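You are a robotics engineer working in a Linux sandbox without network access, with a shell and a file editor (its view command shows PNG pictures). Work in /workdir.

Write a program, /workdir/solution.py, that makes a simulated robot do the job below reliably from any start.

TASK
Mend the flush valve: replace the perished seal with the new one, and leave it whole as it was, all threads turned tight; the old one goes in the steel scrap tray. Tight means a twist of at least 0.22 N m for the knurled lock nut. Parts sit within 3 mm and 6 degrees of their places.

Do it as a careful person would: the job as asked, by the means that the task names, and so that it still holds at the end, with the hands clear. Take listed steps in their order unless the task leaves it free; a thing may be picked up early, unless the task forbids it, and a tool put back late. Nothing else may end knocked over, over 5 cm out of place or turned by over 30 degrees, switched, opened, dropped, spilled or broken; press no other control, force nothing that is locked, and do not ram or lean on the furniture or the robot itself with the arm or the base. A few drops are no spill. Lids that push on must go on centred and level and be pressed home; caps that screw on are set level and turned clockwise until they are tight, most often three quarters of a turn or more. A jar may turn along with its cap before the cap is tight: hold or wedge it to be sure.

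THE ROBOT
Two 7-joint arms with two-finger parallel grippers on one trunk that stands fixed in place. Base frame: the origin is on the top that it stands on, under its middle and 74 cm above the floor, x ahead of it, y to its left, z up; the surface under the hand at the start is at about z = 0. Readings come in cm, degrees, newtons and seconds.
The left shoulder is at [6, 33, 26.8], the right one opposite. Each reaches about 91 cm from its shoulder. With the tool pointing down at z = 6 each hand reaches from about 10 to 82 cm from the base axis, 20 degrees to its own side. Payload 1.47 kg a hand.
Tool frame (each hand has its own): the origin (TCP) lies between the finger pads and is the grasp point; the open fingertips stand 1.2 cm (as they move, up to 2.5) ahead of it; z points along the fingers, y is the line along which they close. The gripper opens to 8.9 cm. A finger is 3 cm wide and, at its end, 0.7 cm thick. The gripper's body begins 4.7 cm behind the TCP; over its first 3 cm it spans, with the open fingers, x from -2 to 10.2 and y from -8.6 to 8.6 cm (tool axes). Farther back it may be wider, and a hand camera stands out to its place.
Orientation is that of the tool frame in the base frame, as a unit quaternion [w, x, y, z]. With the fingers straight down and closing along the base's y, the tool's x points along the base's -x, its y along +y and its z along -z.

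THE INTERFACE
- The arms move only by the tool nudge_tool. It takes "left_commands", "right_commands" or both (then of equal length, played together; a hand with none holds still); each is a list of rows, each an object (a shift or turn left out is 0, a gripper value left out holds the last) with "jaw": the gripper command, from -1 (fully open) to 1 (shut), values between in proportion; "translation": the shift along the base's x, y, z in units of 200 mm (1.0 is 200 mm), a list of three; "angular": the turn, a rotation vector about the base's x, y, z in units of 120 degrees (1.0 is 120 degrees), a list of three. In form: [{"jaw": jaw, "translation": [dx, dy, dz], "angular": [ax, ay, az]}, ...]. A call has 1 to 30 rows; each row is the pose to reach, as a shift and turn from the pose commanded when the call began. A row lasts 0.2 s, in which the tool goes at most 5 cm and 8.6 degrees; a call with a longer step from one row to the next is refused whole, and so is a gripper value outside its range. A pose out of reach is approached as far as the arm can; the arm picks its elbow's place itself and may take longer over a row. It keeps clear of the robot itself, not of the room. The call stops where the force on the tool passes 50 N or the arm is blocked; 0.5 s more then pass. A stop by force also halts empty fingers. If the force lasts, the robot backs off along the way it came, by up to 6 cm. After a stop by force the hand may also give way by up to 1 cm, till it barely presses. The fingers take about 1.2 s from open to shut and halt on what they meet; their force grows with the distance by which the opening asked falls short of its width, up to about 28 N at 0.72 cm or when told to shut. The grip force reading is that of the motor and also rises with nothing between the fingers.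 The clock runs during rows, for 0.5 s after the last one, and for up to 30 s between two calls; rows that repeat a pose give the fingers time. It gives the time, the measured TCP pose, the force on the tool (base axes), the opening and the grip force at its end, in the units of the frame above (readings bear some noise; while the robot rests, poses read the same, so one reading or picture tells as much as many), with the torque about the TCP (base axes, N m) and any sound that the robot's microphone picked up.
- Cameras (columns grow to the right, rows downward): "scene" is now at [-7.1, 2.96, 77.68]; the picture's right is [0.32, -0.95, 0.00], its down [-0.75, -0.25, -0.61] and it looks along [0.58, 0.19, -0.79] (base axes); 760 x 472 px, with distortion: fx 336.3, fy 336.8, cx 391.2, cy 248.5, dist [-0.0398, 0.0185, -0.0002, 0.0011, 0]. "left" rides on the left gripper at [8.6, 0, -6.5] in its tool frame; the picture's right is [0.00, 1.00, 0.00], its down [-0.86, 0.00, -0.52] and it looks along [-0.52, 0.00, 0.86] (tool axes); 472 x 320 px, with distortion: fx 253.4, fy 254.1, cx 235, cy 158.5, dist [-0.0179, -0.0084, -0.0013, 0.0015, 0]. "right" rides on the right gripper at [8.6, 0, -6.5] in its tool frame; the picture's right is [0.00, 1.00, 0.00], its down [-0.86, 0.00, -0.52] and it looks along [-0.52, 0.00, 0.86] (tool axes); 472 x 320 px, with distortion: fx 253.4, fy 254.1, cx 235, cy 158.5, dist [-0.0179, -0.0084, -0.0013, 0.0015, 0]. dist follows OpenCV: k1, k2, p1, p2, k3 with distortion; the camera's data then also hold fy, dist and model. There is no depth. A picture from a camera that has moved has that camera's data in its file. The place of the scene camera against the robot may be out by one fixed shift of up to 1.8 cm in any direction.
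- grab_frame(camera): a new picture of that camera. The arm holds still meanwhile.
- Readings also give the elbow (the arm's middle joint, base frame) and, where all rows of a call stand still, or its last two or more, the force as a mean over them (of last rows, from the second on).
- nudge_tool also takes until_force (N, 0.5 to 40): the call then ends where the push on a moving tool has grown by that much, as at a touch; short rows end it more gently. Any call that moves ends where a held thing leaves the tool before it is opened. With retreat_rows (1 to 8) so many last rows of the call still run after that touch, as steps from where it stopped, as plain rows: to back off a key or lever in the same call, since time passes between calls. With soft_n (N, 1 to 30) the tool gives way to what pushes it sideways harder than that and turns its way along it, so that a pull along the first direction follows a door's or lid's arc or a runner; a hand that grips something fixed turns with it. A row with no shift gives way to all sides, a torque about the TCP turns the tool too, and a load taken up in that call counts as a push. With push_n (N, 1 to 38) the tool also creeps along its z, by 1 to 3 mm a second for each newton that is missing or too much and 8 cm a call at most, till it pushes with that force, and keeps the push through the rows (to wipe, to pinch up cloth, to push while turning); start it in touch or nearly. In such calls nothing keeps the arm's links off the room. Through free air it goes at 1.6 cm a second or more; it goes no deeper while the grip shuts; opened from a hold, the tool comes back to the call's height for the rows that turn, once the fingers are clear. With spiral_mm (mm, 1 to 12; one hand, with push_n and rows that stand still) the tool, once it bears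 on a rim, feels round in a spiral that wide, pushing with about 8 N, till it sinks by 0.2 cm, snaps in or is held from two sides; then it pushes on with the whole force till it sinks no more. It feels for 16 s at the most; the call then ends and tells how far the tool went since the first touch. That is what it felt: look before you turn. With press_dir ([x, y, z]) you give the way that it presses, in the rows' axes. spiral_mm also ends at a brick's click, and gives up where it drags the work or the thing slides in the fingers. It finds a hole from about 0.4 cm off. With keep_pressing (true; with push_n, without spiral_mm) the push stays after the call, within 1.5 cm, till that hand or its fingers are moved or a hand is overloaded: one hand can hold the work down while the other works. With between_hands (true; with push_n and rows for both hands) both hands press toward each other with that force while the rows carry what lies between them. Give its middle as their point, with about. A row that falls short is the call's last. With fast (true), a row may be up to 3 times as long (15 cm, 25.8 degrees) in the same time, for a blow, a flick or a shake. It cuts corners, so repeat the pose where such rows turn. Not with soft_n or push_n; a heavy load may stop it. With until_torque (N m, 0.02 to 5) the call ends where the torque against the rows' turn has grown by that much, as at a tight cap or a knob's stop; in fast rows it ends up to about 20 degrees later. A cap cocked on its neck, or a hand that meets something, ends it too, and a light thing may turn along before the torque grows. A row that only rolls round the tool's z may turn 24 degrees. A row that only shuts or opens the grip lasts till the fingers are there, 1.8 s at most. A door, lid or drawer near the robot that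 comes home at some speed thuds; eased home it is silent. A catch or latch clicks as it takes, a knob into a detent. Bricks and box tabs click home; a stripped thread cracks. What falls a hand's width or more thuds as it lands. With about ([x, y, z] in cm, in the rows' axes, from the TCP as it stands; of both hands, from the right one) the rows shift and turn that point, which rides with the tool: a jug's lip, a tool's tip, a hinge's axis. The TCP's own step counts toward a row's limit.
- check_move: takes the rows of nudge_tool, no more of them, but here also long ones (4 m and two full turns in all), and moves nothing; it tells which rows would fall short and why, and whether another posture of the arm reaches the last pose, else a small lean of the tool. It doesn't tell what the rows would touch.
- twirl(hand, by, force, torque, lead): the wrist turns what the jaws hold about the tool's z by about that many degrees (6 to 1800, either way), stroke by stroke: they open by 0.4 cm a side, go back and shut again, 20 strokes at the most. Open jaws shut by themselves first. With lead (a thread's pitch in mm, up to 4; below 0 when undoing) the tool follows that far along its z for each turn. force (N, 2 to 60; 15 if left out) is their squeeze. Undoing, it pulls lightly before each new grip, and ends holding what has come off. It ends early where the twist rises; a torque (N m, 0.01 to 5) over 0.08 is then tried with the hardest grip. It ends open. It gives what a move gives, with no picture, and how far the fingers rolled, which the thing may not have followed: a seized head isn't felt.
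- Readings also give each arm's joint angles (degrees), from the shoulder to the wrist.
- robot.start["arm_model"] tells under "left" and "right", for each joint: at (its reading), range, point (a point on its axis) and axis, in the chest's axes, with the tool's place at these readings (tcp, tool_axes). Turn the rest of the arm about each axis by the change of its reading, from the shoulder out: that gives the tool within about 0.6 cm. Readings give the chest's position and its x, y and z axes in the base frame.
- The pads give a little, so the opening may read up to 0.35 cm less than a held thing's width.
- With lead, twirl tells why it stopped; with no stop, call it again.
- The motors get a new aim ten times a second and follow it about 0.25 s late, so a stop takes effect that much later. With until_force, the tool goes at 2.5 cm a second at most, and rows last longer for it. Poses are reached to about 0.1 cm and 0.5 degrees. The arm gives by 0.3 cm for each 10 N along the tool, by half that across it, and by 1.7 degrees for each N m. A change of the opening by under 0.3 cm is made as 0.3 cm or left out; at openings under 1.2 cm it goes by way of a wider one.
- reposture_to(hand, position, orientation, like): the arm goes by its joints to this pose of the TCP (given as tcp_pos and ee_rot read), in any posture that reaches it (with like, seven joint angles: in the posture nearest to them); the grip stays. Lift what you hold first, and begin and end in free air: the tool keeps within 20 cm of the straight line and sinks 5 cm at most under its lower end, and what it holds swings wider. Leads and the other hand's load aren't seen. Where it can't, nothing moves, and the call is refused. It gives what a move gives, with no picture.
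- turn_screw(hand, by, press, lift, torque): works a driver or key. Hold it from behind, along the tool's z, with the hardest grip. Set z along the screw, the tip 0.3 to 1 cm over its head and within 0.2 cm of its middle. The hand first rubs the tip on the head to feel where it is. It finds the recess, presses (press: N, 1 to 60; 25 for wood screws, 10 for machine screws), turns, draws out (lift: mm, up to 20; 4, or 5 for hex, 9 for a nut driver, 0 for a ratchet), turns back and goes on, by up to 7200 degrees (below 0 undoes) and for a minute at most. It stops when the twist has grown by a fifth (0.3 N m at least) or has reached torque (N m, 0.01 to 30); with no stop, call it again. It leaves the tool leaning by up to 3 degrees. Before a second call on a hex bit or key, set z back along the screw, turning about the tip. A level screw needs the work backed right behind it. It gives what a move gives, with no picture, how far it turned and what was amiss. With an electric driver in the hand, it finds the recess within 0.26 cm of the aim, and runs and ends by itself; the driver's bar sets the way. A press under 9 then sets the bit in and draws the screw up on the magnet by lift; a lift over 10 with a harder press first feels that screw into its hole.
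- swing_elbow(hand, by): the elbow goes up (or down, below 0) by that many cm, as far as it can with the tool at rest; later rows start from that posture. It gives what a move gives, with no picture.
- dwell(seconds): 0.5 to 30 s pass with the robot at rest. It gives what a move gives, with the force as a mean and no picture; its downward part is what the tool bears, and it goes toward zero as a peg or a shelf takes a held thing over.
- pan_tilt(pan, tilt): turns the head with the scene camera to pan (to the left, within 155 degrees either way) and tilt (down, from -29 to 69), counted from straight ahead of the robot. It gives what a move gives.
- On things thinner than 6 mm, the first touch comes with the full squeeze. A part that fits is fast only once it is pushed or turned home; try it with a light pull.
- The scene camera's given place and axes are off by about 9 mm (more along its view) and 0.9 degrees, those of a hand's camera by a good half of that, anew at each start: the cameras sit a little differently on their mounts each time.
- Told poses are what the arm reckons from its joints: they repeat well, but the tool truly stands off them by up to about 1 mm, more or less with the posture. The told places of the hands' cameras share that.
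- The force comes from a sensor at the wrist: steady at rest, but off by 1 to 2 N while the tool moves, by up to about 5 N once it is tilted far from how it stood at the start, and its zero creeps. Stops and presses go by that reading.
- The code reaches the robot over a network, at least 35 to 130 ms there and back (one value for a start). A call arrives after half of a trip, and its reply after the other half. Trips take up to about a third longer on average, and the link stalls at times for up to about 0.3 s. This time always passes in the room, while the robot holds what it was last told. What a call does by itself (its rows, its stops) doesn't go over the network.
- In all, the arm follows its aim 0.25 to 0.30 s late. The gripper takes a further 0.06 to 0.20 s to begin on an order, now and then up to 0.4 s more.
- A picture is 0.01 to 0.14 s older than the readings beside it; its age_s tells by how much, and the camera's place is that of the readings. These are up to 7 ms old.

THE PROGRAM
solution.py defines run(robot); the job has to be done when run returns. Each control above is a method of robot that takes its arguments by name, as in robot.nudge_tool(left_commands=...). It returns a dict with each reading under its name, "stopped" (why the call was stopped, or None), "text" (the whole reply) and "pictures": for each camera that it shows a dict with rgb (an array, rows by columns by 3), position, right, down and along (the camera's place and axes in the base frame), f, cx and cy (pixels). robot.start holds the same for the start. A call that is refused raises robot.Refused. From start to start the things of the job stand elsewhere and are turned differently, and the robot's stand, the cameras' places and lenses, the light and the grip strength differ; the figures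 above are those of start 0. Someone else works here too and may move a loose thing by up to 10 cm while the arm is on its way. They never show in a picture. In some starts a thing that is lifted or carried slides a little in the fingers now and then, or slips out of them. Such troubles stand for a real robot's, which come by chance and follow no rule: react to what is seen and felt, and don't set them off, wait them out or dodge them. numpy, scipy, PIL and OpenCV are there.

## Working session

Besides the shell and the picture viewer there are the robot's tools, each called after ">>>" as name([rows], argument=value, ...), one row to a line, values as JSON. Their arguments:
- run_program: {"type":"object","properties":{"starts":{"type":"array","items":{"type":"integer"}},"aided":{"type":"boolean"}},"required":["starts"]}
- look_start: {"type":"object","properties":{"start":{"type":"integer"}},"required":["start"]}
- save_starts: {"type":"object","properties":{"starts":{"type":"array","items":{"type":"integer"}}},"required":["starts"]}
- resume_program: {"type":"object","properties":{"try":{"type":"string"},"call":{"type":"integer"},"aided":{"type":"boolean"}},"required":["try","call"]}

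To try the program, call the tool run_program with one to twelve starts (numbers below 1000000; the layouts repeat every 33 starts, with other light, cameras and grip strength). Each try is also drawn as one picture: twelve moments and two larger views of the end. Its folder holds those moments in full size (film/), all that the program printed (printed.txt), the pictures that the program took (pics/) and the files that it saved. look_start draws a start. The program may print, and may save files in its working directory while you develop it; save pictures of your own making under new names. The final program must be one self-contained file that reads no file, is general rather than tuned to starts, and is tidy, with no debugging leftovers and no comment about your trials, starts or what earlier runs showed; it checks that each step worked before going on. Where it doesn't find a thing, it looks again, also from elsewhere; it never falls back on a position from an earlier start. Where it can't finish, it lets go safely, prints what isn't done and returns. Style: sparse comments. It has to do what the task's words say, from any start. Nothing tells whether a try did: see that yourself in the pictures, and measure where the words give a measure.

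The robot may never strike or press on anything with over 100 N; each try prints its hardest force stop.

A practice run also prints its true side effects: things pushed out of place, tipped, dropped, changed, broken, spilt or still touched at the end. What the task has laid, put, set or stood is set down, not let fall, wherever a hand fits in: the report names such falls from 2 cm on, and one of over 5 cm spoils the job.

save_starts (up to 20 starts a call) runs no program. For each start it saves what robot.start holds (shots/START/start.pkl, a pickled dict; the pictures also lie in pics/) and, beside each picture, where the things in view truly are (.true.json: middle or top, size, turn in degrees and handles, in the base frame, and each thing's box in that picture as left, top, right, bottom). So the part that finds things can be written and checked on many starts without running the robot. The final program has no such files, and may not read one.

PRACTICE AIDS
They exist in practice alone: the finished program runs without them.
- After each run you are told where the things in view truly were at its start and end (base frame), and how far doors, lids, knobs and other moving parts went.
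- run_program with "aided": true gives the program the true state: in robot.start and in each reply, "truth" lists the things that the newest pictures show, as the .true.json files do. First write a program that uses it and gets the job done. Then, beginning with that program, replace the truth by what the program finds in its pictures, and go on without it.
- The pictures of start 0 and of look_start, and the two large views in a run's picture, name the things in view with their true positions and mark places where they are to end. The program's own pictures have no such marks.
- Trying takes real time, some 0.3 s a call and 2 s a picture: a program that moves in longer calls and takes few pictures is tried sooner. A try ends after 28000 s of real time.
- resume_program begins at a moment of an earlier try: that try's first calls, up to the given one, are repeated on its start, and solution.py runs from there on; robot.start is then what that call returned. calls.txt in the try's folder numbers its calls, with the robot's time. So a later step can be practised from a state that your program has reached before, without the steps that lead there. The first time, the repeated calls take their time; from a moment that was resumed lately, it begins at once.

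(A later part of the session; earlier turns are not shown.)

```bash
cd /workdir; cat src/g_job.py
```

```text
ROD_TOP = 16.1
LEAD = 0.15 / 360
STIFFNESS = 19.0
TIGHT, TWIST_AIM = 0.22, 0.34
PROBES = np.array([(0, 0), (1, 0), (-1, 0), (0, 1), (0, -1), (2, 0), (-2, 0), (1.3, 1.3), (-1.3, 1.3), (-1.3, -1.3),
                   (1.3, -1.3), (3, 0), (-3, 0)]) * 0.12


class Job(Survey):
    def __init__(self, robot):
        super().__init__(robot)
        self.nut = Part("lock nut", NUT, 3.3, 2.7, (90.0,))
        self.housing = Part("housing", HOUSING, 5.77, 12.4, (90.0, 76.0, 64.0))
        self.tube = Part("overflow tube", TUBE, 2.39, 9.5, (90.0, 76.0, 64.0))
        self.old = Part("perished seal", OLD_SEAL, 4.68, 1.67, (50.0,))
        self.board = Thing("seal board", [(7.8, 0.0, 0.9, None), (2.0, 0.9, 2.8, None)])
        self.stack = [self.old, self.tube, self.housing, self.nut]
        self.reserved = None
        self.turns_off = 0.0

    def restack(self):
        shown = self.stack[self.stack.index(self.housing):] if self.housing in self.stack else self.stack
        self.valve.shape = BASE + [c for part in shown for c in part.seated]

    def looks(self, thing):
        """Groups of (height, behind, aside, pitch) to look down at a thing from; a load mustn't hide it."""
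        if self.load in (self.housing, self.tube):
            return [[(ROD_TOP + 2.2 + self.load.hold, 0.0, aside, 90.0) for aside in (-10.0, 10.0)]]
        z = thing.top + 5.5
        return [[(z, 0.0, 0.0, 90.0)], [(z + 2, 3.0, 0.0, 72.0)], [(z + 10, 0.0, 0.0, 90.0)]]

    def part_ways(self, part, thing, bottom, azimuths=AROUND, alone=False):
        """Ways to look down at a thing, tilt the hand, go down to the part's place and lift it clear."""
        skip, ways = [thing, self.board] if thing is self.spare else [thing], []
        for group in self.looks(thing):
            for look, *stance in group:
                keys = [(at(thing.place, look), *stance)]
                keys += [(at(thing.place, z), part.behind, 0.0, part.pitch)
                         for z in (look, bottom + part.hold, ROD_TOP + 1.8 + part.hold)]
                ways += self.ways(keys, azimuths, part.spread, skip, alone)
            if ways:
                break
        return sorted(ways, key=lambda way: way.cost)

    def tray_ways(self, alone=False):
        keys = [(at(self.tray.place, 17.0), 7.0, 0.0, 60.0)]
        keys += [(at(self.tray.place, z), self.old.behind, 0.0, self.old.pitch) for z in (9.0, 1.4 + self.old.hold)]
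        ways = self.ways(keys, AROUND, self.old.spread, [self.tray], alone)
        for way in ways:
            way.cost += 5 * abs(np.cos(np.radians(way.azimuth - self.tray_yaw)))
        return sorted(ways, key=lambda way: way.cost)

    def rolling_ways(self, alone=False):
        """Ways down to the nut, those first that leave the hand most room to roll there."""
        keys = [(at(self.valve.place, z), 0.0, 0.0, 90.0) for z in (ROD_TOP + 5.5, self.nut.seat + self.nut.hold)]
        ways = self.ways(keys, AROUND[::2], 4.4, [self.valve], alone)
        if not ways:
            return []
        postures = np.array([way.postures[-1] for way in ways])
        rooms = sum(self.roll_room(postures, sign, 4.4, [self.valve], alone) for sign in (-1, 1))
        for way, room in zip(ways, rooms):
            way.cost = 0.3 * way.cost + 8000 / (room + 1)
        return sorted((way for way, room in zip(ways, rooms) if room >= 40), key=lambda way: way.cost)

    def choose_pitch(self, part, alone=False):
        """Settles on the pitch that suits the part at the valve; gives the ways there."""
        options = []
        for part.pitch in part.pitches:
            ways = self.part_ways(part, self.valve, part.seat, alone=alone)
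            options.append((ways[0].cost + 0.6 * (90 - part.pitch) if ways else np.inf, part.pitch, ways))
        _, part.pitch, ways = min(options, key=lambda option: option[0])
        return ways

    def outlook(self, alone):
        """This hand's best ways to the old seal, the new one, the tray, the housing and the nut."""
        ways = [self.choose_pitch(self.old, alone), self.part_ways(self.spare, self.spare, self.spare.bottom, alone=alone),
                self.tray_ways(alone), self.choose_pitch(self.housing, alone)]
        rolling = all(ways) and self.rolling_ways(alone)
        return [w[0] for w in ways] + rolling[:8] if rolling else None

    def choose_arm(self):
        self.board.place = self.spare.place
        self.things = [self.valve, self.spare, self.board, self.tray]
        plans = []
        for self.hand in HANDS:
            ways = self.outlook(True)
            if ways:
                plans.append((sum(way.cost for way in ways[:5]), self.hand, ways))
        for _, worker, ways in sorted(plans, key=lambda plan: plan[0]):
            arm = self.arms[worker]
            self.reserved = arm.spheres(np.vstack([way.postures for way in ways[:4]]), 6.0).reshape(-1, 4)
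            between = [np.linspace(ways[0].postures[0], way.postures[0], 6) for way in ways[1:3]]
            swept = arm.spheres(np.vstack([way.postures[::3] for way in ways] + between), 6.0)[:, 5:].reshape(-1, 4)
            self.hand = HANDS[1 - HANDS.index(worker)]
            self.park(swept)
            self.hand = worker
            if self.outlook(False):
                return
        raise Failed("neither arm has a clear way to the valve, the new seal and the tray")

    def park(self, swept):
        postures = np.vstack([self.posture(), self.high_postures(90.0, AROUND[::4])])
        gap, overhang = self.clearance(postures, self.opening())
        spheres = self.arms[self.hand].spheres(postures, self.opening())[:, 9:]
        distance = np.array([sphere_gap(s, swept) for s in spheres])
        cost = np.abs(postures - postures[0]).max(1) / 40 - np.minimum(distance, 30) + 0.3 * np.maximum(overhang, 0)
        for i in np.argsort(cost):
            if i == 0 or (gap[i] > 2 and overhang[i] <= max(overhang[0], 16) and self.travel(postures[i])):
                return

    def locate(self, thing, view=None):
        """Looks for the thing around its last known place and measures where it stands."""
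        view = view or self.look()
        places = grid_around(thing.place, 13, 0.4)
        for other in self.things:
            if other is not thing and other is not self.board and other is not self.tray:
                places = places[norm(places - other.place) > other.radius]
        scores = view.find(thing.shape, places)
        if scores.max() < 0.7:
            return False
        thing.place = view.snap(thing.shape, at(places[scores.argmax()], 0), 0.8)[0][:2]
        return True

    def search(self, thing):
        """Looks for a thing from higher up and from several sides."""
        height = max(self.position()[2], 32.0)
        for first in (0, 120, 240):
            if self.enter(self.ways([(at(thing.place, height), 0.0, 10.0 * bool(self.load), 90.0)], first + AROUND[:6], self.opening())):
                if self.locate(thing):
                    return
        raise Failed(f"the {thing.name} can't be found")

    def stand_over(self, thing, plan):
        """Takes the first pose of a planned way and follows the thing till it is seen under the hand."""
        for attempt in range(6):
            aim, way = thing.place, self.enter(plan())
            if way is None:
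                raise Failed(f"no clear way to the {thing.name}")
            if not self.locate(thing):
                self.search(thing)
            elif norm(thing.place - aim) < 1.5:
                return way.azimuth
        raise Failed(f"the {thing.name} doesn't stay in one place")

    def stand_over_part(self, part, thing, bottom):
        def plan():
            first = part.azimuth or 0.0
            ways = self.part_ways(part, thing, bottom, first + AROUND)
            keep_turn = part.azimuth is not None and part in (self.housing, self.tube)
            return sorted(ways, key=lambda way: way.cost + 40 * (keep_turn and way.azimuth != first))

        return self.stand_over(thing, plan)

    def lower(self, z, step=1.0):
        """Goes down to height z; tells whether it met something on the way."""
        rest, goal = self.read("force"), at(self.position(), z)
        for attempt in range(4):
            stopped = self.move(goal, step=step, until_force=3.0)
            self.check_load()
            if not stopped:
                return False
            if norm(self.read("force") - rest) > 1.5:
                break
        return True

    def roll(self, angle, rate=24.0, before=(), after=(), start=0.0, shift=0.0, **options):
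        count = max(1, int(np.ceil(abs(angle) / rate)))
        rows = [(start + shift * k / count, angle * k / count * UP, None) for k in range(1, count + 1)]
        after = [(start + shift + more, angle * UP, None) for more in after]
        return self.rows(list(before) + rows + after, **options)

    def free_roll(self, sign):
        return self.roll_room(self.posture()[None], sign, 4.4, [self.valve])[0]

    def measure_valve(self):
        """Views from all round the valve show how the hand's camera sits, and then where the valve stands."""
        mount = self.mounts[self.hand]
        for attempt in range(3):
            mount[:] = 0
            high = [(at(self.valve.place, 29.0), 0.0, 0.0, 90.0)]
            if not self.enter(self.ways(high, [way.azimuth for way in self.rolling_ways()[:4]], self.opening())):
                raise Failed("no clear way to the valve")
            if not self.locate(self.valve):
                self.search(self.valve)
            self.stand_over(self.valve, self.rolling_ways)
            views, places = [], []
            for leg in range(3):
                self.roll(self.free_roll(1) if leg == 0 else -self.free_roll(-1) / (3 - leg))
                views.append(self.look())
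                self.room.carve(views[-1], self.valve)
                if self.locate(self.valve, views[-1]):
                    places.append(self.valve.place)
            if len(places) == 3 and np.ptp(places, axis=0).max() < 3.0:
                self.valve.place, misfit = calibrate(views, self.valve.shape, np.mean(places, 0))
                if misfit < 0.6 and np.abs(mount).max() < 2.0:
                    return self.chart()
        raise Failed("the valve can't be measured")

    def wind_back(self, sign, z):
        """Opens, rolls back as far as there is room, and shuts on the nut again."""
        shift = at(self.valve.place, z) - self.position()
        self.roll(-sign * self.free_roll(-sign), before=[(0, 0, 4.4)], shift=shift)
        self.grip(0)
        return abs(self.opening() - self.nut.width) < 0.3

    def on_thread(self, rest):
        """Pulls the nut a little: while it is on the thread, the valve's weight hangs on it."""
        for pulled in (0.15, 0.3, 0.45):
            self.rows([(0.15 * UP, 0, None)])
            if self.push() - rest < -1.4:
                self.rows([(-pulled * UP, 0, None)])
                return True
        return False

    def reach_nut(self, z):
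        for attempt in range(4):
            self.stand_over(self.valve, self.rolling_ways)
            self.move(at(self.valve.place, ROD_TOP + 3.5), width=self.nut.spread)
            if not self.lower(z):
                self.grip(0)
                if abs(self.opening() - self.nut.width) < 0.3:
                    return
            self.grip(self.nut.spread + 1)
            self.move(at(self.position(), ROD_TOP + 5.5))
        raise Failed("the lock nut can't be gripped")

    def unscrew(self):
        seated = self.nut.seat + self.nut.hold
        self.reach_nut(seated)
        while self.turns_off < 360 * 14:
            rest, azimuth, angle = self.push(), azimuth_of(self.axes()), self.free_roll(1)
            if self.turns_off < 40:
                first = min(angle, 48.0)
                self.roll(first, 6.0, [(-0.5 * UP, 0, None), (-0.95 * UP, 0, None)], [0.95 * UP], -0.95 * UP)
                self.turns_off, azimuth, angle = self.turns_off + first, azimuth + first, angle - first
            self.roll(angle, 24.0, [(-0.5 * UP, 0, None)], [0.5 * UP], -0.5 * UP, LEAD * angle * UP)
            self.turns_off += angle + wrap(azimuth_of(self.axes()) - azimuth - angle)
            if self.turns_off > 360 * 4 and not self.on_thread(rest):
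                return self.lift(self.nut)
            z = seated + min(LEAD * self.turns_off, 0.95)
            if not self.wind_back(1, z):
                self.grip(self.nut.spread)
                self.move(at(self.position(), ROD_TOP + 5.5))
                self.reach_nut(z)
        raise Failed("the lock nut doesn't come off")

    def lift(self, part):
        if part in self.stack:
            self.stack.remove(part)
            self.restack()
        else:
            self.things.remove(part)
        self.load = part
        self.move(at(self.position(), ROD_TOP + 1.8 + part.hold), step=2.5)
        self.check_load()

    def take(self, part):
        for attempt in range(4):
            thing, bottom = (self.valve, part.seat) if part in self.stack else (part, part.bottom)
            if len(part.pitches) > 1:
                self.choose_pitch(part)
            part.azimuth = azimuth = self.stand_over_part(part, thing, bottom)
            look = self.position()[2]
            place = thing.place - part.behind * heading(azimuth)[:2]
            self.move(at(place, look - 1.5), hand_axes(azimuth, part.pitch), part.spread)
            if abs(self.opening() - part.spread) > 0.4:
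                self.grip(part.spread)
            self.move(at(place, look - 2.0))
            if not self.lower(bottom + part.hold):
                self.grip(0)
                if abs(self.opening() - part.width) < 0.3:
                    return self.lift(part)
                self.grip(part.spread)
            self.move(at(self.position(), look))
        raise Failed(f"the {part.name} can't be gripped")

    def let_go(self, rest, height):
        """Eases the push off, opens and rises to the height."""
        part, self.load = self.load, None
        ease = np.clip((self.push() - rest - 0.5) / STIFFNESS, 0, 0.6) * UP
        self.rows([(ease, 0, None), (ease, 0, part.width + 1.3)] + [(ease, 0, None)] * 3)
        if self.opening() < part.width + 0.6:
            self.grip(part.width + 1.6)
        self.move(at(self.position(), height))

    def free_spots(self, part):
        room = self.room
        good = room.bare > part.radius + 3.0
        places, cost = room.cells[good], 1.5 * np.maximum(10 - room.bare[good], 0)
        cost += np.maximum(norm(places - self.valve.place), 17)
        for thing in self.things:
            spare = norm(places - thing.place) - thing.radius - part.radius
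            cost += np.where(spare < 4.5, 1e3, 2 * np.maximum(9 - spare, 0))
        tried = []
        for place in places[np.argsort(cost)][:(cost < 1e3).sum()]:
            spot = Thing("free spot", standing(part.seated), place)
            if all(norm(place - p) > 4 for p in tried) and spot.gap(self.reserved).min() > 3.5:
                tried.append(place)
                yield spot

    def set_aside(self, part):
        options = []
        for count, spot in zip(range(60), self.free_spots(part)):
            keys = [(at(spot.place, z + part.hold), part.behind, 0.0, part.pitch) for z in (ROD_TOP + 1.8, 0.0)]
            ways = self.ways(keys, AROUND[::2], part.spread)
            options += [(way.cost + 0.4 * count, way, spot) for way in ways[:1]]
            if len(options) >= 8:
                break
        for _, way, spot in sorted(options, key=lambda option: option[0]):
            if not self.travel(way.postures[0]):
                continue
            carry, rest = self.position(), self.push()
            self.move(at(carry, part.hold + 2.5))
            self.check_load()
            self.lower(part.hold - 0.5, 0.4)
            if self.position()[2] < part.hold + 1.5:
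                part.place = (self.position() + part.behind * heading(way.azimuth))[:2]
                part.azimuth_at_valve, part.azimuth = part.azimuth, way.azimuth
                self.things.append(part)
                return self.let_go(rest, part.top + 5.5)
            self.move(carry)
        raise Failed(f"no free spot for the {part.name}")

    def discard(self, part):
        for attempt in range(5):
            aim, way = self.tray.place, self.enter(self.tray_ways())
            if way is None:
                raise Failed("no clear way to the scrap tray")
            score, place, yaw = self.look().find_tray(grid_around(aim, 13, 0.6), self.room)
            if score < 0.75:
                raise Failed("the scrap tray can't be found")
            self.tray.place, self.tray_yaw = place, yaw
            if norm(place - aim) > 2.5:
                continue
            above = at(place, 7.0) - part.behind * heading(way.azimuth)
            self.move(above, hand_axes(way.azimuth, part.pitch))
            self.check_load()
            rest = self.push()
            self.lower(part.hold + 1.2, 0.5)
            if self.position()[2] < part.hold + 2.1:
                return self.let_go(rest, 14.0)
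            self.move(at(above, 12.0))
        raise Failed("the perished seal can't be laid in the tray")

    def thread_on(self, part, azimuth, bottom, slack):
        """Lowers the held part over the rod till it rests; where it catches, it feels round for the way in."""
        axes, forward = hand_axes(azimuth, part.pitch), heading(azimuth)
        centre = at(self.valve.place, 0) - part.behind * forward
        height, goal = ROD_TOP + 0.8 + part.hold, bottom + part.hold
        self.move(at(centre, height + 0.5), axes)
        rest = self.push()
        for along, across in PROBES:
            self.move(at(centre + along * forward + across * np.cross(UP, forward), height), axes)
            if not self.lower(max(height - 1.6, goal - 0.5), 0.3) and height - 1.6 > goal - 0.5:
                if height - 1.6 <= goal + 3.6 or not self.lower(goal + 3.6):
                    self.lower(goal - 0.5, 0.35)
            if self.position()[2] < goal + slack:
                return rest
            height = self.position()[2] + 0.4
        self.move(at(self.position(), ROD_TOP + 1.8 + part.hold))
        return None

    def refit(self, part):
        part.azimuth = part.azimuth_at_valve
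        for attempt in range(3):
            known = self.valve.place
            azimuth = self.stand_over_part(part, self.valve, part.seat)
            if attempt == 0 and norm(self.valve.place - known) < 0.3:
                self.valve.place = known
            rest = self.thread_on(part, azimuth, part.seat, 1.2)
            if rest is not None:
                self.let_go(rest, ROD_TOP + 5.5)
                self.stack.append(part)
                self.restack()
                self.move(at(self.valve.place, ROD_TOP + 5.5), hand_axes(azimuth))
                if not self.locate(self.valve):
                    raise Failed(f"the {part.name} isn't seen in its place")
                return
        raise Failed(f"the {part.name} doesn't go over the rod")

    def tighten(self):
        """Twists in small steps under a firm push, which keeps the loose valve from turning; gives the best twist."""
        rest, zero, best = self.push(), self.read("moment")[2], 0.0
        pushed, room = 1.05, min(self.free_roll(-1), 56)
        self.rows([(-0.5 * UP, 0, None), (-pushed * UP, 0, None)])
        for step in range(int(room / 4)):
            more = np.clip((19 - self.push() + rest) / STIFFNESS, 0, 0.15) * (pushed < 1.5)
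            pushed += more
            self.roll(-4.0, 2.0, start=-more * UP)
            best = max(best, self.read("moment")[2] - zero)
            if best >= TWIST_AIM or (step > 4 and best < 0.08):
                break
        self.rows([(max(self.push() - rest, 0) / STIFFNESS * UP, 0, None)])
        return best

    def screw_on(self, part):
        known = self.valve.place
        azimuth = self.stand_over(self.valve, self.rolling_ways)
        if norm(self.valve.place - known) < 0.3:
            self.valve.place = known
        if self.thread_on(part, azimuth, part.seat + 0.9, 0.45) is None:
            raise Failed("the lock nut doesn't go onto the rod")
        self.rows([(0.15 * UP, 0, None)])
        self.load = None
        self.stack.append(part)
        self.restack()
        seated, turned, best = part.seat + part.hold, 0.0, 0.0
        for stroke in range(60):
            rest, azimuth, angle = self.push(), azimuth_of(self.axes()), self.free_roll(-1)
            rate = 24.0 if turned + angle < 360 * 5 else 12.0
            angle = min(angle, 27 * rate)
            stopped = self.roll(-angle, rate, [(-0.55 * UP, 0, None)], [0.55 * UP], -0.55 * UP, -LEAD * angle * UP,
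                                until_torque=0.16)
            turned += (azimuth - azimuth_of(self.axes()) + 5) % 360 - 5
            if not self.wind_back(-1, seated + max(0.93 - LEAD * turned, 0)):
                raise Failed("the lock nut was lost")
            if stopped:
                best = max(best, self.tighten())
                if best >= TWIST_AIM:
                    break
                self.wind_back(-1, seated + max(0.93 - LEAD * turned, 0))
            if turned > 360 * 10:
                break
        self.grip(part.spread)
        self.move(at(self.position(), ROD_TOP + 5.5))
        if best < TIGHT:
            raise Failed("the lock nut isn't tight")
        self.locate(self.valve)

    def shift(self, part, put):
        if self.load is not part:
            self.take(part)
        put(part)

    def mend(self):
        self.survey()
        self.choose_arm()
        self.measure_valve()
        self.unscrew()
        for part in (self.nut, self.housing, self.tube):
            self.shift(part, self.set_aside)
        self.shift(self.old, self.discard)
        for part in (self.spare, self.tube, self.housing):
            self.shift(part, self.refit)
        self.shift(self.nut, self.screw_on)
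        self.move(at(self.position(), 30.0))


def run(robot):
    job = Job(robot)
    try:
        job.mend()
        print("The seal is replaced and the lock nut is tight.")
    except Failed as problem:
        print("Not finished:", problem)
```

```bash
cd /workdir; cat src/e_rig.py
```

```text
def sphere_gap(a, b):
    """Least gap from any sphere of a (..., m, 4) to any of b (..., n, 4)."""
    square = (a[..., :3] ** 2).sum(-1)[..., None] + (b[..., :3] ** 2).sum(-1)[..., None, :] \
        - 2 * a[..., :3] @ np.swapaxes(b[..., :3], -1, -2)
    return (np.sqrt(np.maximum(square, 0)) - a[..., 3, None] - b[..., None, :, 3]).min((-1, -2))


def heading(azimuth):
    a = np.radians(azimuth)
    return np.stack([np.cos(a), np.sin(a), 0 * a], -1)


class Way:
    """A checked run of hand poses at one azimuth, with the postures that the arm will take."""

    def __init__(self, azimuth, postures, cost):
        self.azimuth, self.postures, self.cost = azimuth, postures, cost


class Rig:
    """Readings, pictures, straight moves and planned travel of both arms."""

    def __init__(self, robot):
        self.robot, self.state = robot, dict(robot.start)
        self.arms = {hand: Kinematics(robot.start, hand) for hand in HANDS}
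        self.palettes = {camera: Palette() for camera in HANDS + ("scene",)}
        self.mounts = {camera: np.zeros(6) for camera in self.palettes}
        self.room, self.things = Room(), []
        self.hand, self.load = "left", None
        self.random = np.random.default_rng(0)

    def call(self, control, **arguments):
        reply = getattr(self.robot, control)(**arguments)
        self.state.update(reply)
        return reply

    def read(self, name, hand=None):
        return np.array(self.state[f"{hand or self.hand}_{name}"], float)

    def position(self, hand=None):
        return self.read("tcp_pos", hand)

    def axes(self, hand=None):
        return from_quat(self.read("ee_rot", hand))

    def posture(self, hand=None):
        return self.read("joint angles", hand)

    def opening(self, hand=None):
        return float(self.read("opening", hand))

    def push(self):
        return self.read("force")[2]

    def body(self, hand):
        return self.arms[hand].spheres(self.posture(hand), self.opening(hand))

    def other(self):
        return HANDS[1 - HANDS.index(self.hand)]

    def view(self, camera, picture):
        spheres = [MAST[:-2]] + [self.body(hand)[:len(LINKS) if hand == camera else None] for hand in HANDS]
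        hulls = []
        if camera != "scene":
            hulls = finger_hulls(self.opening(camera))
            if self.load and camera == self.hand:
                hulls += self.load.hulls()
            hulls = [self.position(camera) + hull @ self.axes(camera).T for hull in hulls]
        return View(picture, self.palettes[camera], self.mounts[camera], np.vstack(spheres), hulls)

    def look(self, camera=None):
        camera = camera or self.hand
        return self.view(camera, self.call("grab_frame", camera=camera)["pictures"][camera])

    def rows(self, rows, **options):
        """Plays (shift, turn, opening or None) rows; tells whether the call was stopped."""
        commands = []
        for shift, rotation, width in rows:
            commands.append({"translation": (np.ones(3) * shift / 20).tolist(),
                             "angular": (np.ones(3) * rotation / 120).tolist()})
            if width is not None:
                commands[-1]["jaw"] = float(np.clip(1 - 2 * width / 8.9, -1, 1))
        return bool(self.call("nudge_tool", **{self.hand + "_commands": commands}, **options)["stopped"])

    def grip(self, width):
        self.rows([(0, 0, width)])

    def move(self, position, axes=None, width=None, step=4.0, **options):
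        shift = position - self.position()
        rotation = np.zeros(3) if axes is None else turn_between(self.axes(), axes)
        count = int(np.clip(np.ceil(max(norm(shift) / step, norm(rotation) / 8.0)), 1, 30))
        return self.rows([(shift * k / count, rotation * k / count, width) for k in range(1, count + 1)], **options)

    def clearance(self, q, opening, skip=(), alone=False):
        """For each posture the least room to spare, and how far the arm stands out over the table's edge."""
        arm = self.arms[self.hand]
        spheres = arm.spheres(q, opening)
        moving, outer = spheres[..., 5:, :], spheres[..., 17:, :]
        lowest = (moving[..., :-4, 2] - moving[..., :-4, 3]).min(-1)
        if self.load:
            p, r = arm.pose(q)
            held = self.load.spheres()
            centres = p[..., None, :] + held[:, :3] @ np.swapaxes(r, -1, -2)
            held = np.concatenate([centres, np.broadcast_to(held[:, 3:], centres.shape[:-1] + (1,))], -1)
            moving, outer = np.concatenate([moving, held], -2), np.concatenate([outer, held], -2)
        overhang = (self.room.beyond(moving) + moving[..., 3]).max(-1)
        gaps = [8 * lowest, 28 - overhang, self.room.gap(moving[..., 3:, :]).min(-1) - 1.0,
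                np.minimum(q - arm.low, arm.high - q).min(-1) - 4,
                sphere_gap(moving, MAST) - 1.2, sphere_gap(outer, spheres[..., :9, :]) - 0.8,
                sphere_gap(moving, self.body(self.other())[:5 if alone else None]) - 3.0]
        gaps += [thing.gap(moving).min(-1) - 0.8 for thing in self.things if thing not in skip]
        return np.min(gaps, 0), overhang

    def reach(self, points, axes):
        """Postures for the poses, with the elbow upright and swung to either side: (pose numbers, postures)."""
        arm = self.arms[self.hand]
        wrist = points - 24.7 * axes[..., 2] - arm.shoulder
        seeds = np.tile([0.0, -10, 0, 110, 0, 80, 0], (len(points), 1))
        seeds[:, 0] = arm.side * np.degrees(np.arctan2(wrist[:, 1], wrist[:, 0]))
        seeds[:, 6] = turn_between(np.swapaxes(axes, 1, 2), np.swapaxes(arm.pose(seeds)[1], 1, 2))[:, 2] * arm.side
        upright = arm.solve(seeds, points, axes, 14, swivel=0.0)[0]
        swung = np.vstack([upright + [-s, 0, s, 0, 0, 0, 0] for s in (0, -35, 35)])
        q, good = arm.solve(swung, np.tile(points, (3, 1)), np.tile(axes, (3, 1, 1)), 12)
        q[:, 6] = wrap(q[:, 6])
        return np.flatnonzero(good) % len(points), q[good]

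    def ways(self, keys, azimuths, opening, skip=(), alone=False):
        """Ways through keys of (point, distance behind it, distance aside, pitch), cheapest first."""
        arm, azimuths = self.arms[self.hand], np.asarray(azimuths, float)
        keys = np.array([[*point, *rest] for point, *rest in keys])
        steps = [keys[0]]
        for a, b in zip(keys, keys[1:]):
            count = int(np.ceil(max(norm(b[:5] - a[:5]) / 4.5, abs(b[5] - a[5]) / 12, 1)))
            steps += list(np.linspace(a, b, count + 1)[1:])

        def poses(step):
            return step[:3] - step[3] * heading(azimuths) + step[4] * heading(azimuths + 90), hand_axes(azimuths, step[5])

        index, q = self.reach(*poses(steps[0])) if len(azimuths) else ([], None)
        if not len(index):
            return []
        azimuths, postures, good = azimuths[index], [q], np.ones(len(q), bool)
        for step in steps[1:]:
            q, reached = arm.solve(q, *poses(step), 6)
            good &= reached & (np.abs(q - postures[-1]).max(1) < 35) & (q[:, 3] > 25)
            postures.append(q)
        postures = np.stack(postures, 1)
        gap, overhang = self.clearance(postures, opening, skip, alone)
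        gap = gap.min(1)
        cost = 6 * (4 - np.minimum(gap, 4)) + 30 * (gap < 0) + 0.25 * np.maximum(overhang.max(1) - 8, 0) \
            + np.abs(postures[:, 0] - self.posture()).max(1) / 50 + np.abs(postures[:, 0, 2]) / 20
        return [Way(azimuths[i], postures[i], cost[i]) for i in np.argsort(cost) if good[i] and gap[i] > -0.7]

    def roll_room(self, q, sign, opening, skip, alone=False):
        """How far the hand can roll about the vertical from each of the postures q."""
        arm, postures, good = self.arms[self.hand], [q], [np.ones(len(q), bool)]
        p, r = arm.pose(q)
        while good[-1].any():
            q, reached = arm.solve(q, p, turn(sign * 10.0 * len(postures) * UP) @ r, 3)
            postures.append(q)
            good.append(good[-1] & reached & (np.abs(q[:, 6]) < 171))
        postures, good = np.array(postures), np.array(good)
        gap = np.full(good.shape, -np.inf)
        gap[good] = self.clearance(postures[good], opening, skip, alone)[0]
        return 10.0 * (np.argmax(gap < np.minimum(0, gap[0] - 0.05), 0) - 1)

    def waypoints(self, ends):
        """Postures above the two ends, and others strewn between those."""
        arm, raised, levels = self.arms[self.hand], ends, []
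        points, axes = arm.pose(ends)
        for z in (14, 20, 27, 35, 42, 50):
            lifted, good = arm.solve(raised, np.maximum(points, [-1e3, -1e3, z]), axes, 15)
            raised = np.where(good[:, None], lifted, raised)
            levels.append(raised)
        pairs = np.array(levels)[self.random.integers(0, len(levels), 500)]
        strewn = pairs[:, 0] + self.random.uniform(0, 1, (500, 1)) * (pairs[:, 1] - pairs[:, 0])
        strewn += self.random.normal(0, [16, 16, 16, 16, 12, 12, 35], strewn.shape)
        return np.vstack([np.unique(np.vstack(levels).round(), axis=0), strewn])

    def route(self, goal):
        """The quickest chain of straight joint moves that keeps clear, or None."""
        arm, opening = self.arms[self.hand], self.opening()
        ends = np.array([self.posture(), goal])
        needed = min(self.clearance(ends, opening)[0].min() - 0.15, 1.5)

        def passable(a, b):
            line = np.linspace(a, b, int(np.abs(b - a).max() / 3) + 2)
            p, r = arm.pose(line)
            if p[:, 2].min() < min(p[0, 2], p[-1, 2]) - 3 or r[:, 2, 2].max() > -0.5:
                return False
            return self.clearance(line, opening)[0].min() >= needed

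        if passable(*ends):
            return [goal]
        nodes = self.waypoints(ends)
        usable = (self.clearance(nodes, opening)[0] > needed + 0.1) & (arm.pose(nodes)[1][:, 2, 2] < -0.6)
        nodes = np.vstack([ends, nodes[usable][:90]])
        apart = np.abs(nodes[:, None] - nodes)
        cost = 40 + apart.max(-1) + 0.1 * apart.sum(-1)
        cost[0, 1] = cost[1, 0] = 0
        checked = set()
        for attempt in range(1200):
            before = csgraph.dijkstra(cost, indices=1, return_predecessors=True)[1]
            if before[0] < 0:
                return None
            path = [0]
            while path[-1] != 1:
                path.append(before[path[-1]])
            for i, k in sorted(set(zip(path, path[1:])) - checked):
                if not passable(nodes[i], nodes[k]):
                    cost[i, k] = cost[k, i] = 0
                    break
                checked.add((i, k))
            else:
                return list(nodes[path[1:]])
        return None

    def travel(self, goal):
        """Goes to a posture by the joints; tells whether it got there."""
        arm, route = self.arms[self.hand], self.route(goal)
        if route is None:
            return False
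        while route:
            start = self.posture()
            p = arm.pose(np.linspace(start, route[0], 9))[0]
            if norm(p - np.linspace(p[0], p[-1], 9)).max() > 17:
                route.insert(0, (start + route[0]) / 2)
                continue
            q = route.pop(0)
            if np.abs(q - start).max() < 0.5:
                continue
            p, r = arm.pose(q)
            try:
                reply = self.call("reposture_to", hand=self.hand, position=p.tolist(), orientation=to_quat(r),
                                  like=q.tolist())
            except self.robot.Refused:
                return False
            self.check_load()
            if reply["stopped"] or norm(self.position() - p) > 1.0:
                return False
        return True

    def enter(self, ways):
        for way in ways[:6]:
            if self.travel(way.postures[0]):
                return way
        return None

    def check_load(self):
        if self.load and self.opening() < self.load.width - 0.7:
            raise Lost(f"the {self.load.name} slipped out of the fingers")
```

```bash
cd /workdir; cat src/d_room.py src/f_survey.py
```

```text
class Thing:
    def __init__(self, name, shape, place=None):
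        self.name, self.shape, self.place = name, shape, place

    @property
    def top(self):
        return max(c[2] for c in self.shape)

    @property
    def bottom(self):
        return min(c[1] for c in self.shape)

    @property
    def radius(self):
        return max(c[0] for c in self.shape)

    def gap(self, spheres):
        out = norm(spheres[..., :2] - self.place)
        gaps = [np.hypot(np.maximum(out - r, 0), np.maximum(spheres[..., 2] - z1, 0)) for r, _, z1, _ in self.shape]
        return np.min(gaps, 0) - spheres[..., 3]


class Part(Thing):
    """A piece of the valve, gripped with the TCP hold above its underside and the hand at one of the pitches."""

    def __init__(self, name, seated, width, hold, pitches):
        super().__init__(name, standing(seated))
        self.seated, self.seat = seated, min(c[1] for c in seated)
        self.width, self.hold, self.pitches, self.pitch = width, hold, pitches, pitches[0]
        self.spread = width + (1.3 if self.top < 1 else 2.0)
        self.azimuth = self.azimuth_at_valve = None

    @property
    def behind(self):
        return 1.25 * np.cos(np.radians(self.pitch))

    def in_tool(self, points):
        return (points - [-self.behind, 0, self.hold]) @ hand_axes(0.0, self.pitch)

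    def spheres(self):
        rows = [(z, r) for r, z0, z1, _ in standing(self.seated) for z in np.arange(min(z0 + r / 2, z1), z1 + 0.01, 2.5)]
        heights, radii = np.array(rows).T
        return np.column_stack([self.in_tool(heights[:, None] * UP), radii + 0.2])

    def hulls(self):
        return [self.in_tool(np.vstack([ring(r + 0.25, z0 - 0.2, 12), ring(r + 0.25, z1 + 0.2, 12)]))
                for r, z0, z1, _ in standing(self.seated)]


def disc(radius):
    line = np.arange(-int(radius), int(radius) + 1)
    return np.hypot(*np.meshgrid(line, line)) <= radius


class Room:
    """The table's outline, and a height map of all on it that the hand cameras haven't seen to be bare top."""

    CELL, LAYERS = 1.5, 19

    def __init__(self):
        self.cells = np.stack(np.meshgrid(np.arange(-81, 120, self.CELL), np.arange(-120, 120, self.CELL),
                                          indexing="ij"), -1)
        self.wood = np.zeros(self.cells.shape[:2], bool)
        self.looked = np.zeros_like(self.wood)
        self.known = np.zeros_like(self.wood)
        self.empty = np.zeros(self.wood.shape + (self.LAYERS,), bool)
        self.centre, self.sides, self.half = np.zeros(2), np.eye(2), np.array([30.0, 45.0])
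        self.back, self.height, self.distance, self.bare = np.zeros(2), None, None, None

    def floor_points(self, mask):
        return np.column_stack([self.cells[mask], np.zeros(mask.sum())])

    def outline(self, views):
        everywhere, covered = np.ones_like(self.wood), np.zeros_like(self.wood)
        for view in views:
            index, seen = view.pixels(self.floor_points(everywhere))
            self.wood |= (view.classes["wood"][index] & seen).reshape(self.wood.shape)
            covered |= seen.reshape(self.wood.shape)
        labels, count = ndimage.label(ndimage.binary_dilation(ndimage.binary_opening(self.wood, disc(2)), disc(3)))
        near = np.bincount(labels[norm(self.cells) < 45], minlength=count + 1)[1:]
        if not near.any():
            raise Failed("the table top can't be seen")
        top = self.wood & (labels == near.argmax() + 1)
        centre, size, angle = cv2.minAreaRect(self.cells[top].astype(np.float32))
        self.centre, self.half, self.sides = np.array(centre), np.array(size) / 2, turn(angle * UP)[:2, :2]
        # A wall may stand close behind the long side where the bulky things are kept.
        across = self.sides[:, self.half.argmin()]
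        clutter = self.cells[covered & ~self.wood & (self.beyond(self.cells) < -3)]
        self.back = across * np.sign(((clutter - self.centre) @ across).sum())

    def beyond(self, points):
        return (np.abs((points[..., :2] - self.centre) @ self.sides) - self.half).max(-1)

    def carve(self, view, valve):
        todo = (self.beyond(self.cells) < 4) & ~self.empty.all(-1)
        points = self.floor_points(todo)[:, None] + np.arange(self.LAYERS)[:, None] * self.CELL * UP
        index, seen = view.pixels(points)
        rays = view.eye() - points
        seen &= rays[..., 2] > 0.5 * norm(rays)
        wood = cv2.morphologyEx(view.classes["wood"].astype(np.uint8), cv2.MORPH_OPEN, np.ones((5, 5), np.uint8))
        self.empty[todo] |= seen & (wood[index] > 0)
        seen, rays = seen[:, 0], rays[:, 0]
        if valve.place is not None:
            seen &= cast(valve.shape, view.eye() - at(valve.place, 0), -rays, -1.5)[1] < 0
        self.looked[todo] |= seen & (rays[:, 2] > 0.7 * norm(rays))

    def explain(self, place, radius):
        self.known |= norm(self.cells - place[:2]) < radius

    def unclear(self):
        return (self.beyond(self.cells) < -2) & ~self.empty[..., 0] & ~self.known

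    def settle(self):
        unclear = self.unclear()
        cores = ndimage.binary_opening(unclear & self.looked, disc(1.5)) | ndimage.binary_opening(unclear, disc(4))
        solid = unclear & ndimage.binary_dilation(cores, disc(2))
        solid |= ndimage.binary_closing(solid, disc(2)) & ~self.known
        layers = np.where(self.empty.all(-1), 0, self.LAYERS - np.argmin(self.empty[..., ::-1], -1))
        self.height = layers * (solid | (self.beyond(self.cells) > 12))
        self.distance = self.CELL * (ndimage.distance_transform_edt(
            np.arange(self.LAYERS + 8) >= self.height[..., None]).astype(np.float32) - 0.5)
        self.bare = self.CELL * ndimage.distance_transform_edt(self.empty[..., 0] & ~solid)

    def gap(self, spheres):
        index = (spheres[..., :3] - at(self.cells[0, 0], self.CELL / 2)) / self.CELL
        above = self.CELL * np.maximum(index[..., 2] - self.distance.shape[2] + 1, 0)
        things = ndimage.map_coordinates(self.distance, np.moveaxis(index, -1, 0), order=1, mode="nearest") + above
        wall = self.half.min() + 11 - (spheres[..., :2] - self.centre) @ self.back
        return np.minimum(things, wall) - spheres[..., 3]


AROUND = np.arange(0.0, 360.0, 15.0)
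LIKELY, SURE = 0.8, 0.88


class Survey(Rig):
    """Finds the valve, the new seal and the tray, and maps what stands around them."""

    def __init__(self, robot):
        super().__init__(robot)
        self.valve = Thing("valve", BASE + HOUSING + NUT)
        self.spare = Part("new seal", NEW_SEAL, 4.68, 1.67, (50.0,))
        self.spare.shape = standing(NEW_SEAL, 2.0)
        self.tray = Thing("scrap tray", [(np.hypot(*TRAY[:2]), 0.0, TRAY[2], None)])
        self.tray_yaw = 0.0
        self.score = {self.valve: 0.0, self.spare: 0.0, self.tray: 0.0}
        self.seen_close = set()

    def footings(self):
        return np.vstack([MAST[:4]] + [self.body(hand)[:2] for hand in HANDS])

    def places_for(self, thing, step):
        sure = self.score[thing] > 0.94
        places = grid_around(thing.place, 12, step) if sure else grid_around(self.room.centre, norm(self.room.half), step)
        taken = [(foot[:2], foot[3]) for foot in self.footings()]
        taken += [(t.place, t.radius) for t, score in self.score.items() if t is not thing and score > 0.94]
        free = self.room.beyond(places) < -2
        for place, radius in taken:
            free &= norm(places - place) > radius
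        return places[free]

    def spot(self, view, close):
        """Notes the things that a picture shows; a hand camera places them better than the scene camera."""
        for thing, best in self.score.items():
            if best > 0.94 and (thing in self.seen_close or not close):
                continue
            yaw = self.tray_yaw
            if thing is self.tray:
                score, place, yaw = view.find_tray(self.places_for(thing, 1.0), self.room)
            else:
                places = self.places_for(thing, 0.5)
                scores = view.find(thing.shape, places)
                score, place = scores.max(), places[scores.argmax()]
            if score < 0.5:
                continue
            same = best > 0 and norm(place - thing.place) < 8
            if same and score > LIKELY and close != (thing in self.seen_close):
                better = close
            else:
                better = score > best
            if better:
                thing.place, self.tray_yaw = place, yaw
                self.seen_close -= {thing}
                self.seen_close |= {thing} if close and score > LIKELY else set()
            if better or same:
                self.score[thing] = max(score, best)

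    def chart(self):
        self.room.known[:] = False
        for foot in self.footings():
            self.room.explain(foot, foot[3] + 1.5)
        for thing, score in self.score.items():
            if score > LIKELY:
                self.room.explain(thing.place, thing.radius + (1.0 if thing in self.seen_close else 3.0))
        self.room.settle()

    def raise_hands(self):
        for self.hand in HANDS:
            p = self.position()
            if p[2] < 35:
                self.move(at(p, 36.0))

    def high_postures(self, pitch, azimuths):
        shoulder = self.arms[self.hand].shoulder
        places = np.vstack([shoulder[:2] + ring(r, 0, n)[:, :2] for r, n in ((24, 12), (38, 16), (52, 20))])
        places = places[self.room.beyond(places) < -3]
        points = np.repeat(np.column_stack([places, np.full(len(places), 38.0)]), len(azimuths), 0)
        q = self.reach(points, hand_axes(np.tile(azimuths, len(places)), pitch))[1]
        return q[(np.abs(q[:, 2]) < 3) & (np.abs(q[:, 0]) < 150)]

    def lookouts(self, postures, points, weights):
        """(worth, posture) for this hand: how much of the wanted table its camera would see from there."""
        arm = self.arms[self.hand]
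        gap, overhang = self.clearance(postures, self.opening())
        limit = max(self.clearance(self.posture(), self.opening())[1], 16)
        bodies, found = np.vstack([MAST, self.body(self.other())]), []
        for q in postures[(gap > 1.5) & (overhang <= limit)]:
            p, r = arm.pose(q)
            eye = p + r @ [8.6, 0, -6.5]
            rays = (points - eye) / norm(points - eye)[:, None]
            across, down, along = (rays @ r @ [[0, -0.86, -0.52], [1, 0, 0], [0, -0.52, 0.86]]).T
            seen = (np.abs(across) < 0.85 * along) & (down > -0.58 * along) & (down < 0.2 * along) & (rays[:, 2] < -0.74)
            spheres = np.vstack([bodies, arm.spheres(q, 8.9)[:len(LINKS)]])
            ahead = rays[seen] @ (spheres[:, :3] - eye).T
            hidden = (ahead > 0) & (((spheres[:, :3] - eye) ** 2).sum(1) - ahead ** 2 < (spheres[:, 3] + 0.5) ** 2)
            seconds = 3 + np.abs(q - self.posture()).max() / 50
            area = weights[seen][~hidden.any(1)].sum()
            found.append((area / seconds, area, self.hand, q))
        return found

    def wanted(self):
        """Table cells worth a look, and the worth of each in square centimetres."""
        room = self.room
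        unseen = room.unclear() & ~room.looked
        weight = float(min(self.score.values()) < SURE) * ~room.wood
        for thing, score in self.score.items():
            if score > 0:
                distance = norm(room.cells - thing.place)
                weight += (distance < (24 if thing is self.tray else 33)) * (score > LIKELY)
                weight += 3.0 * (distance < 7) * (thing not in self.seen_close)
        unseen[1::2], unseen[:, 1::2] = False, False
        unseen &= weight > 0
        return room.floor_points(unseen), weight[unseen] * (2 * room.CELL) ** 2

    def survey(self):
        views = [(camera, self.view(camera, picture)) for camera, picture in self.robot.start["pictures"].items()]
        self.raise_hands()
        pan = self.state["head pan, tilt"][0]
        for pan in np.array([110, 0, -110]) * (1 if pan > 0 else -1):
            self.call("pan_tilt", pan=float(pan), tilt=58.0 if pan else 48.0)
            views.append(("scene", self.look("scene")))
        self.room.outline([view for camera, view in views if camera == "scene"])
        for camera, view in views:
            self.spot(view, camera != "scene")
        for camera, view in views:
            if camera != "scene":
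                self.room.carve(view, self.valve)
        postures = {}
        for self.hand in HANDS:
            postures[self.hand] = self.high_postures(102.0, AROUND[::4])
        for attempt in range(16):
            self.chart()
            missing = [thing.name for thing, score in self.score.items() if score < LIKELY]
            points, weights = self.wanted()
            options = []
            for self.hand in HANDS:
                options += [o for o in self.lookouts(postures[self.hand], points, weights) if o[1] > 70]
            if not options and missing:
                self.room.looked[:] = False
                continue
            for _, _, self.hand, q in sorted(options, key=lambda o: -o[0])[:8]:
                postures[self.hand] = postures[self.hand][np.abs(postures[self.hand] - q).max(1) > 1]
                if self.travel(q):
                    view = self.look()
                    self.spot(view, True)
                    self.room.carve(view, self.valve)
                    break
            else:
                break
        missing = [thing.name for thing, score in self.score.items() if score < LIKELY]
        if missing:
            raise Failed("not found: " + ", ".join(missing))
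        self.chart()
```

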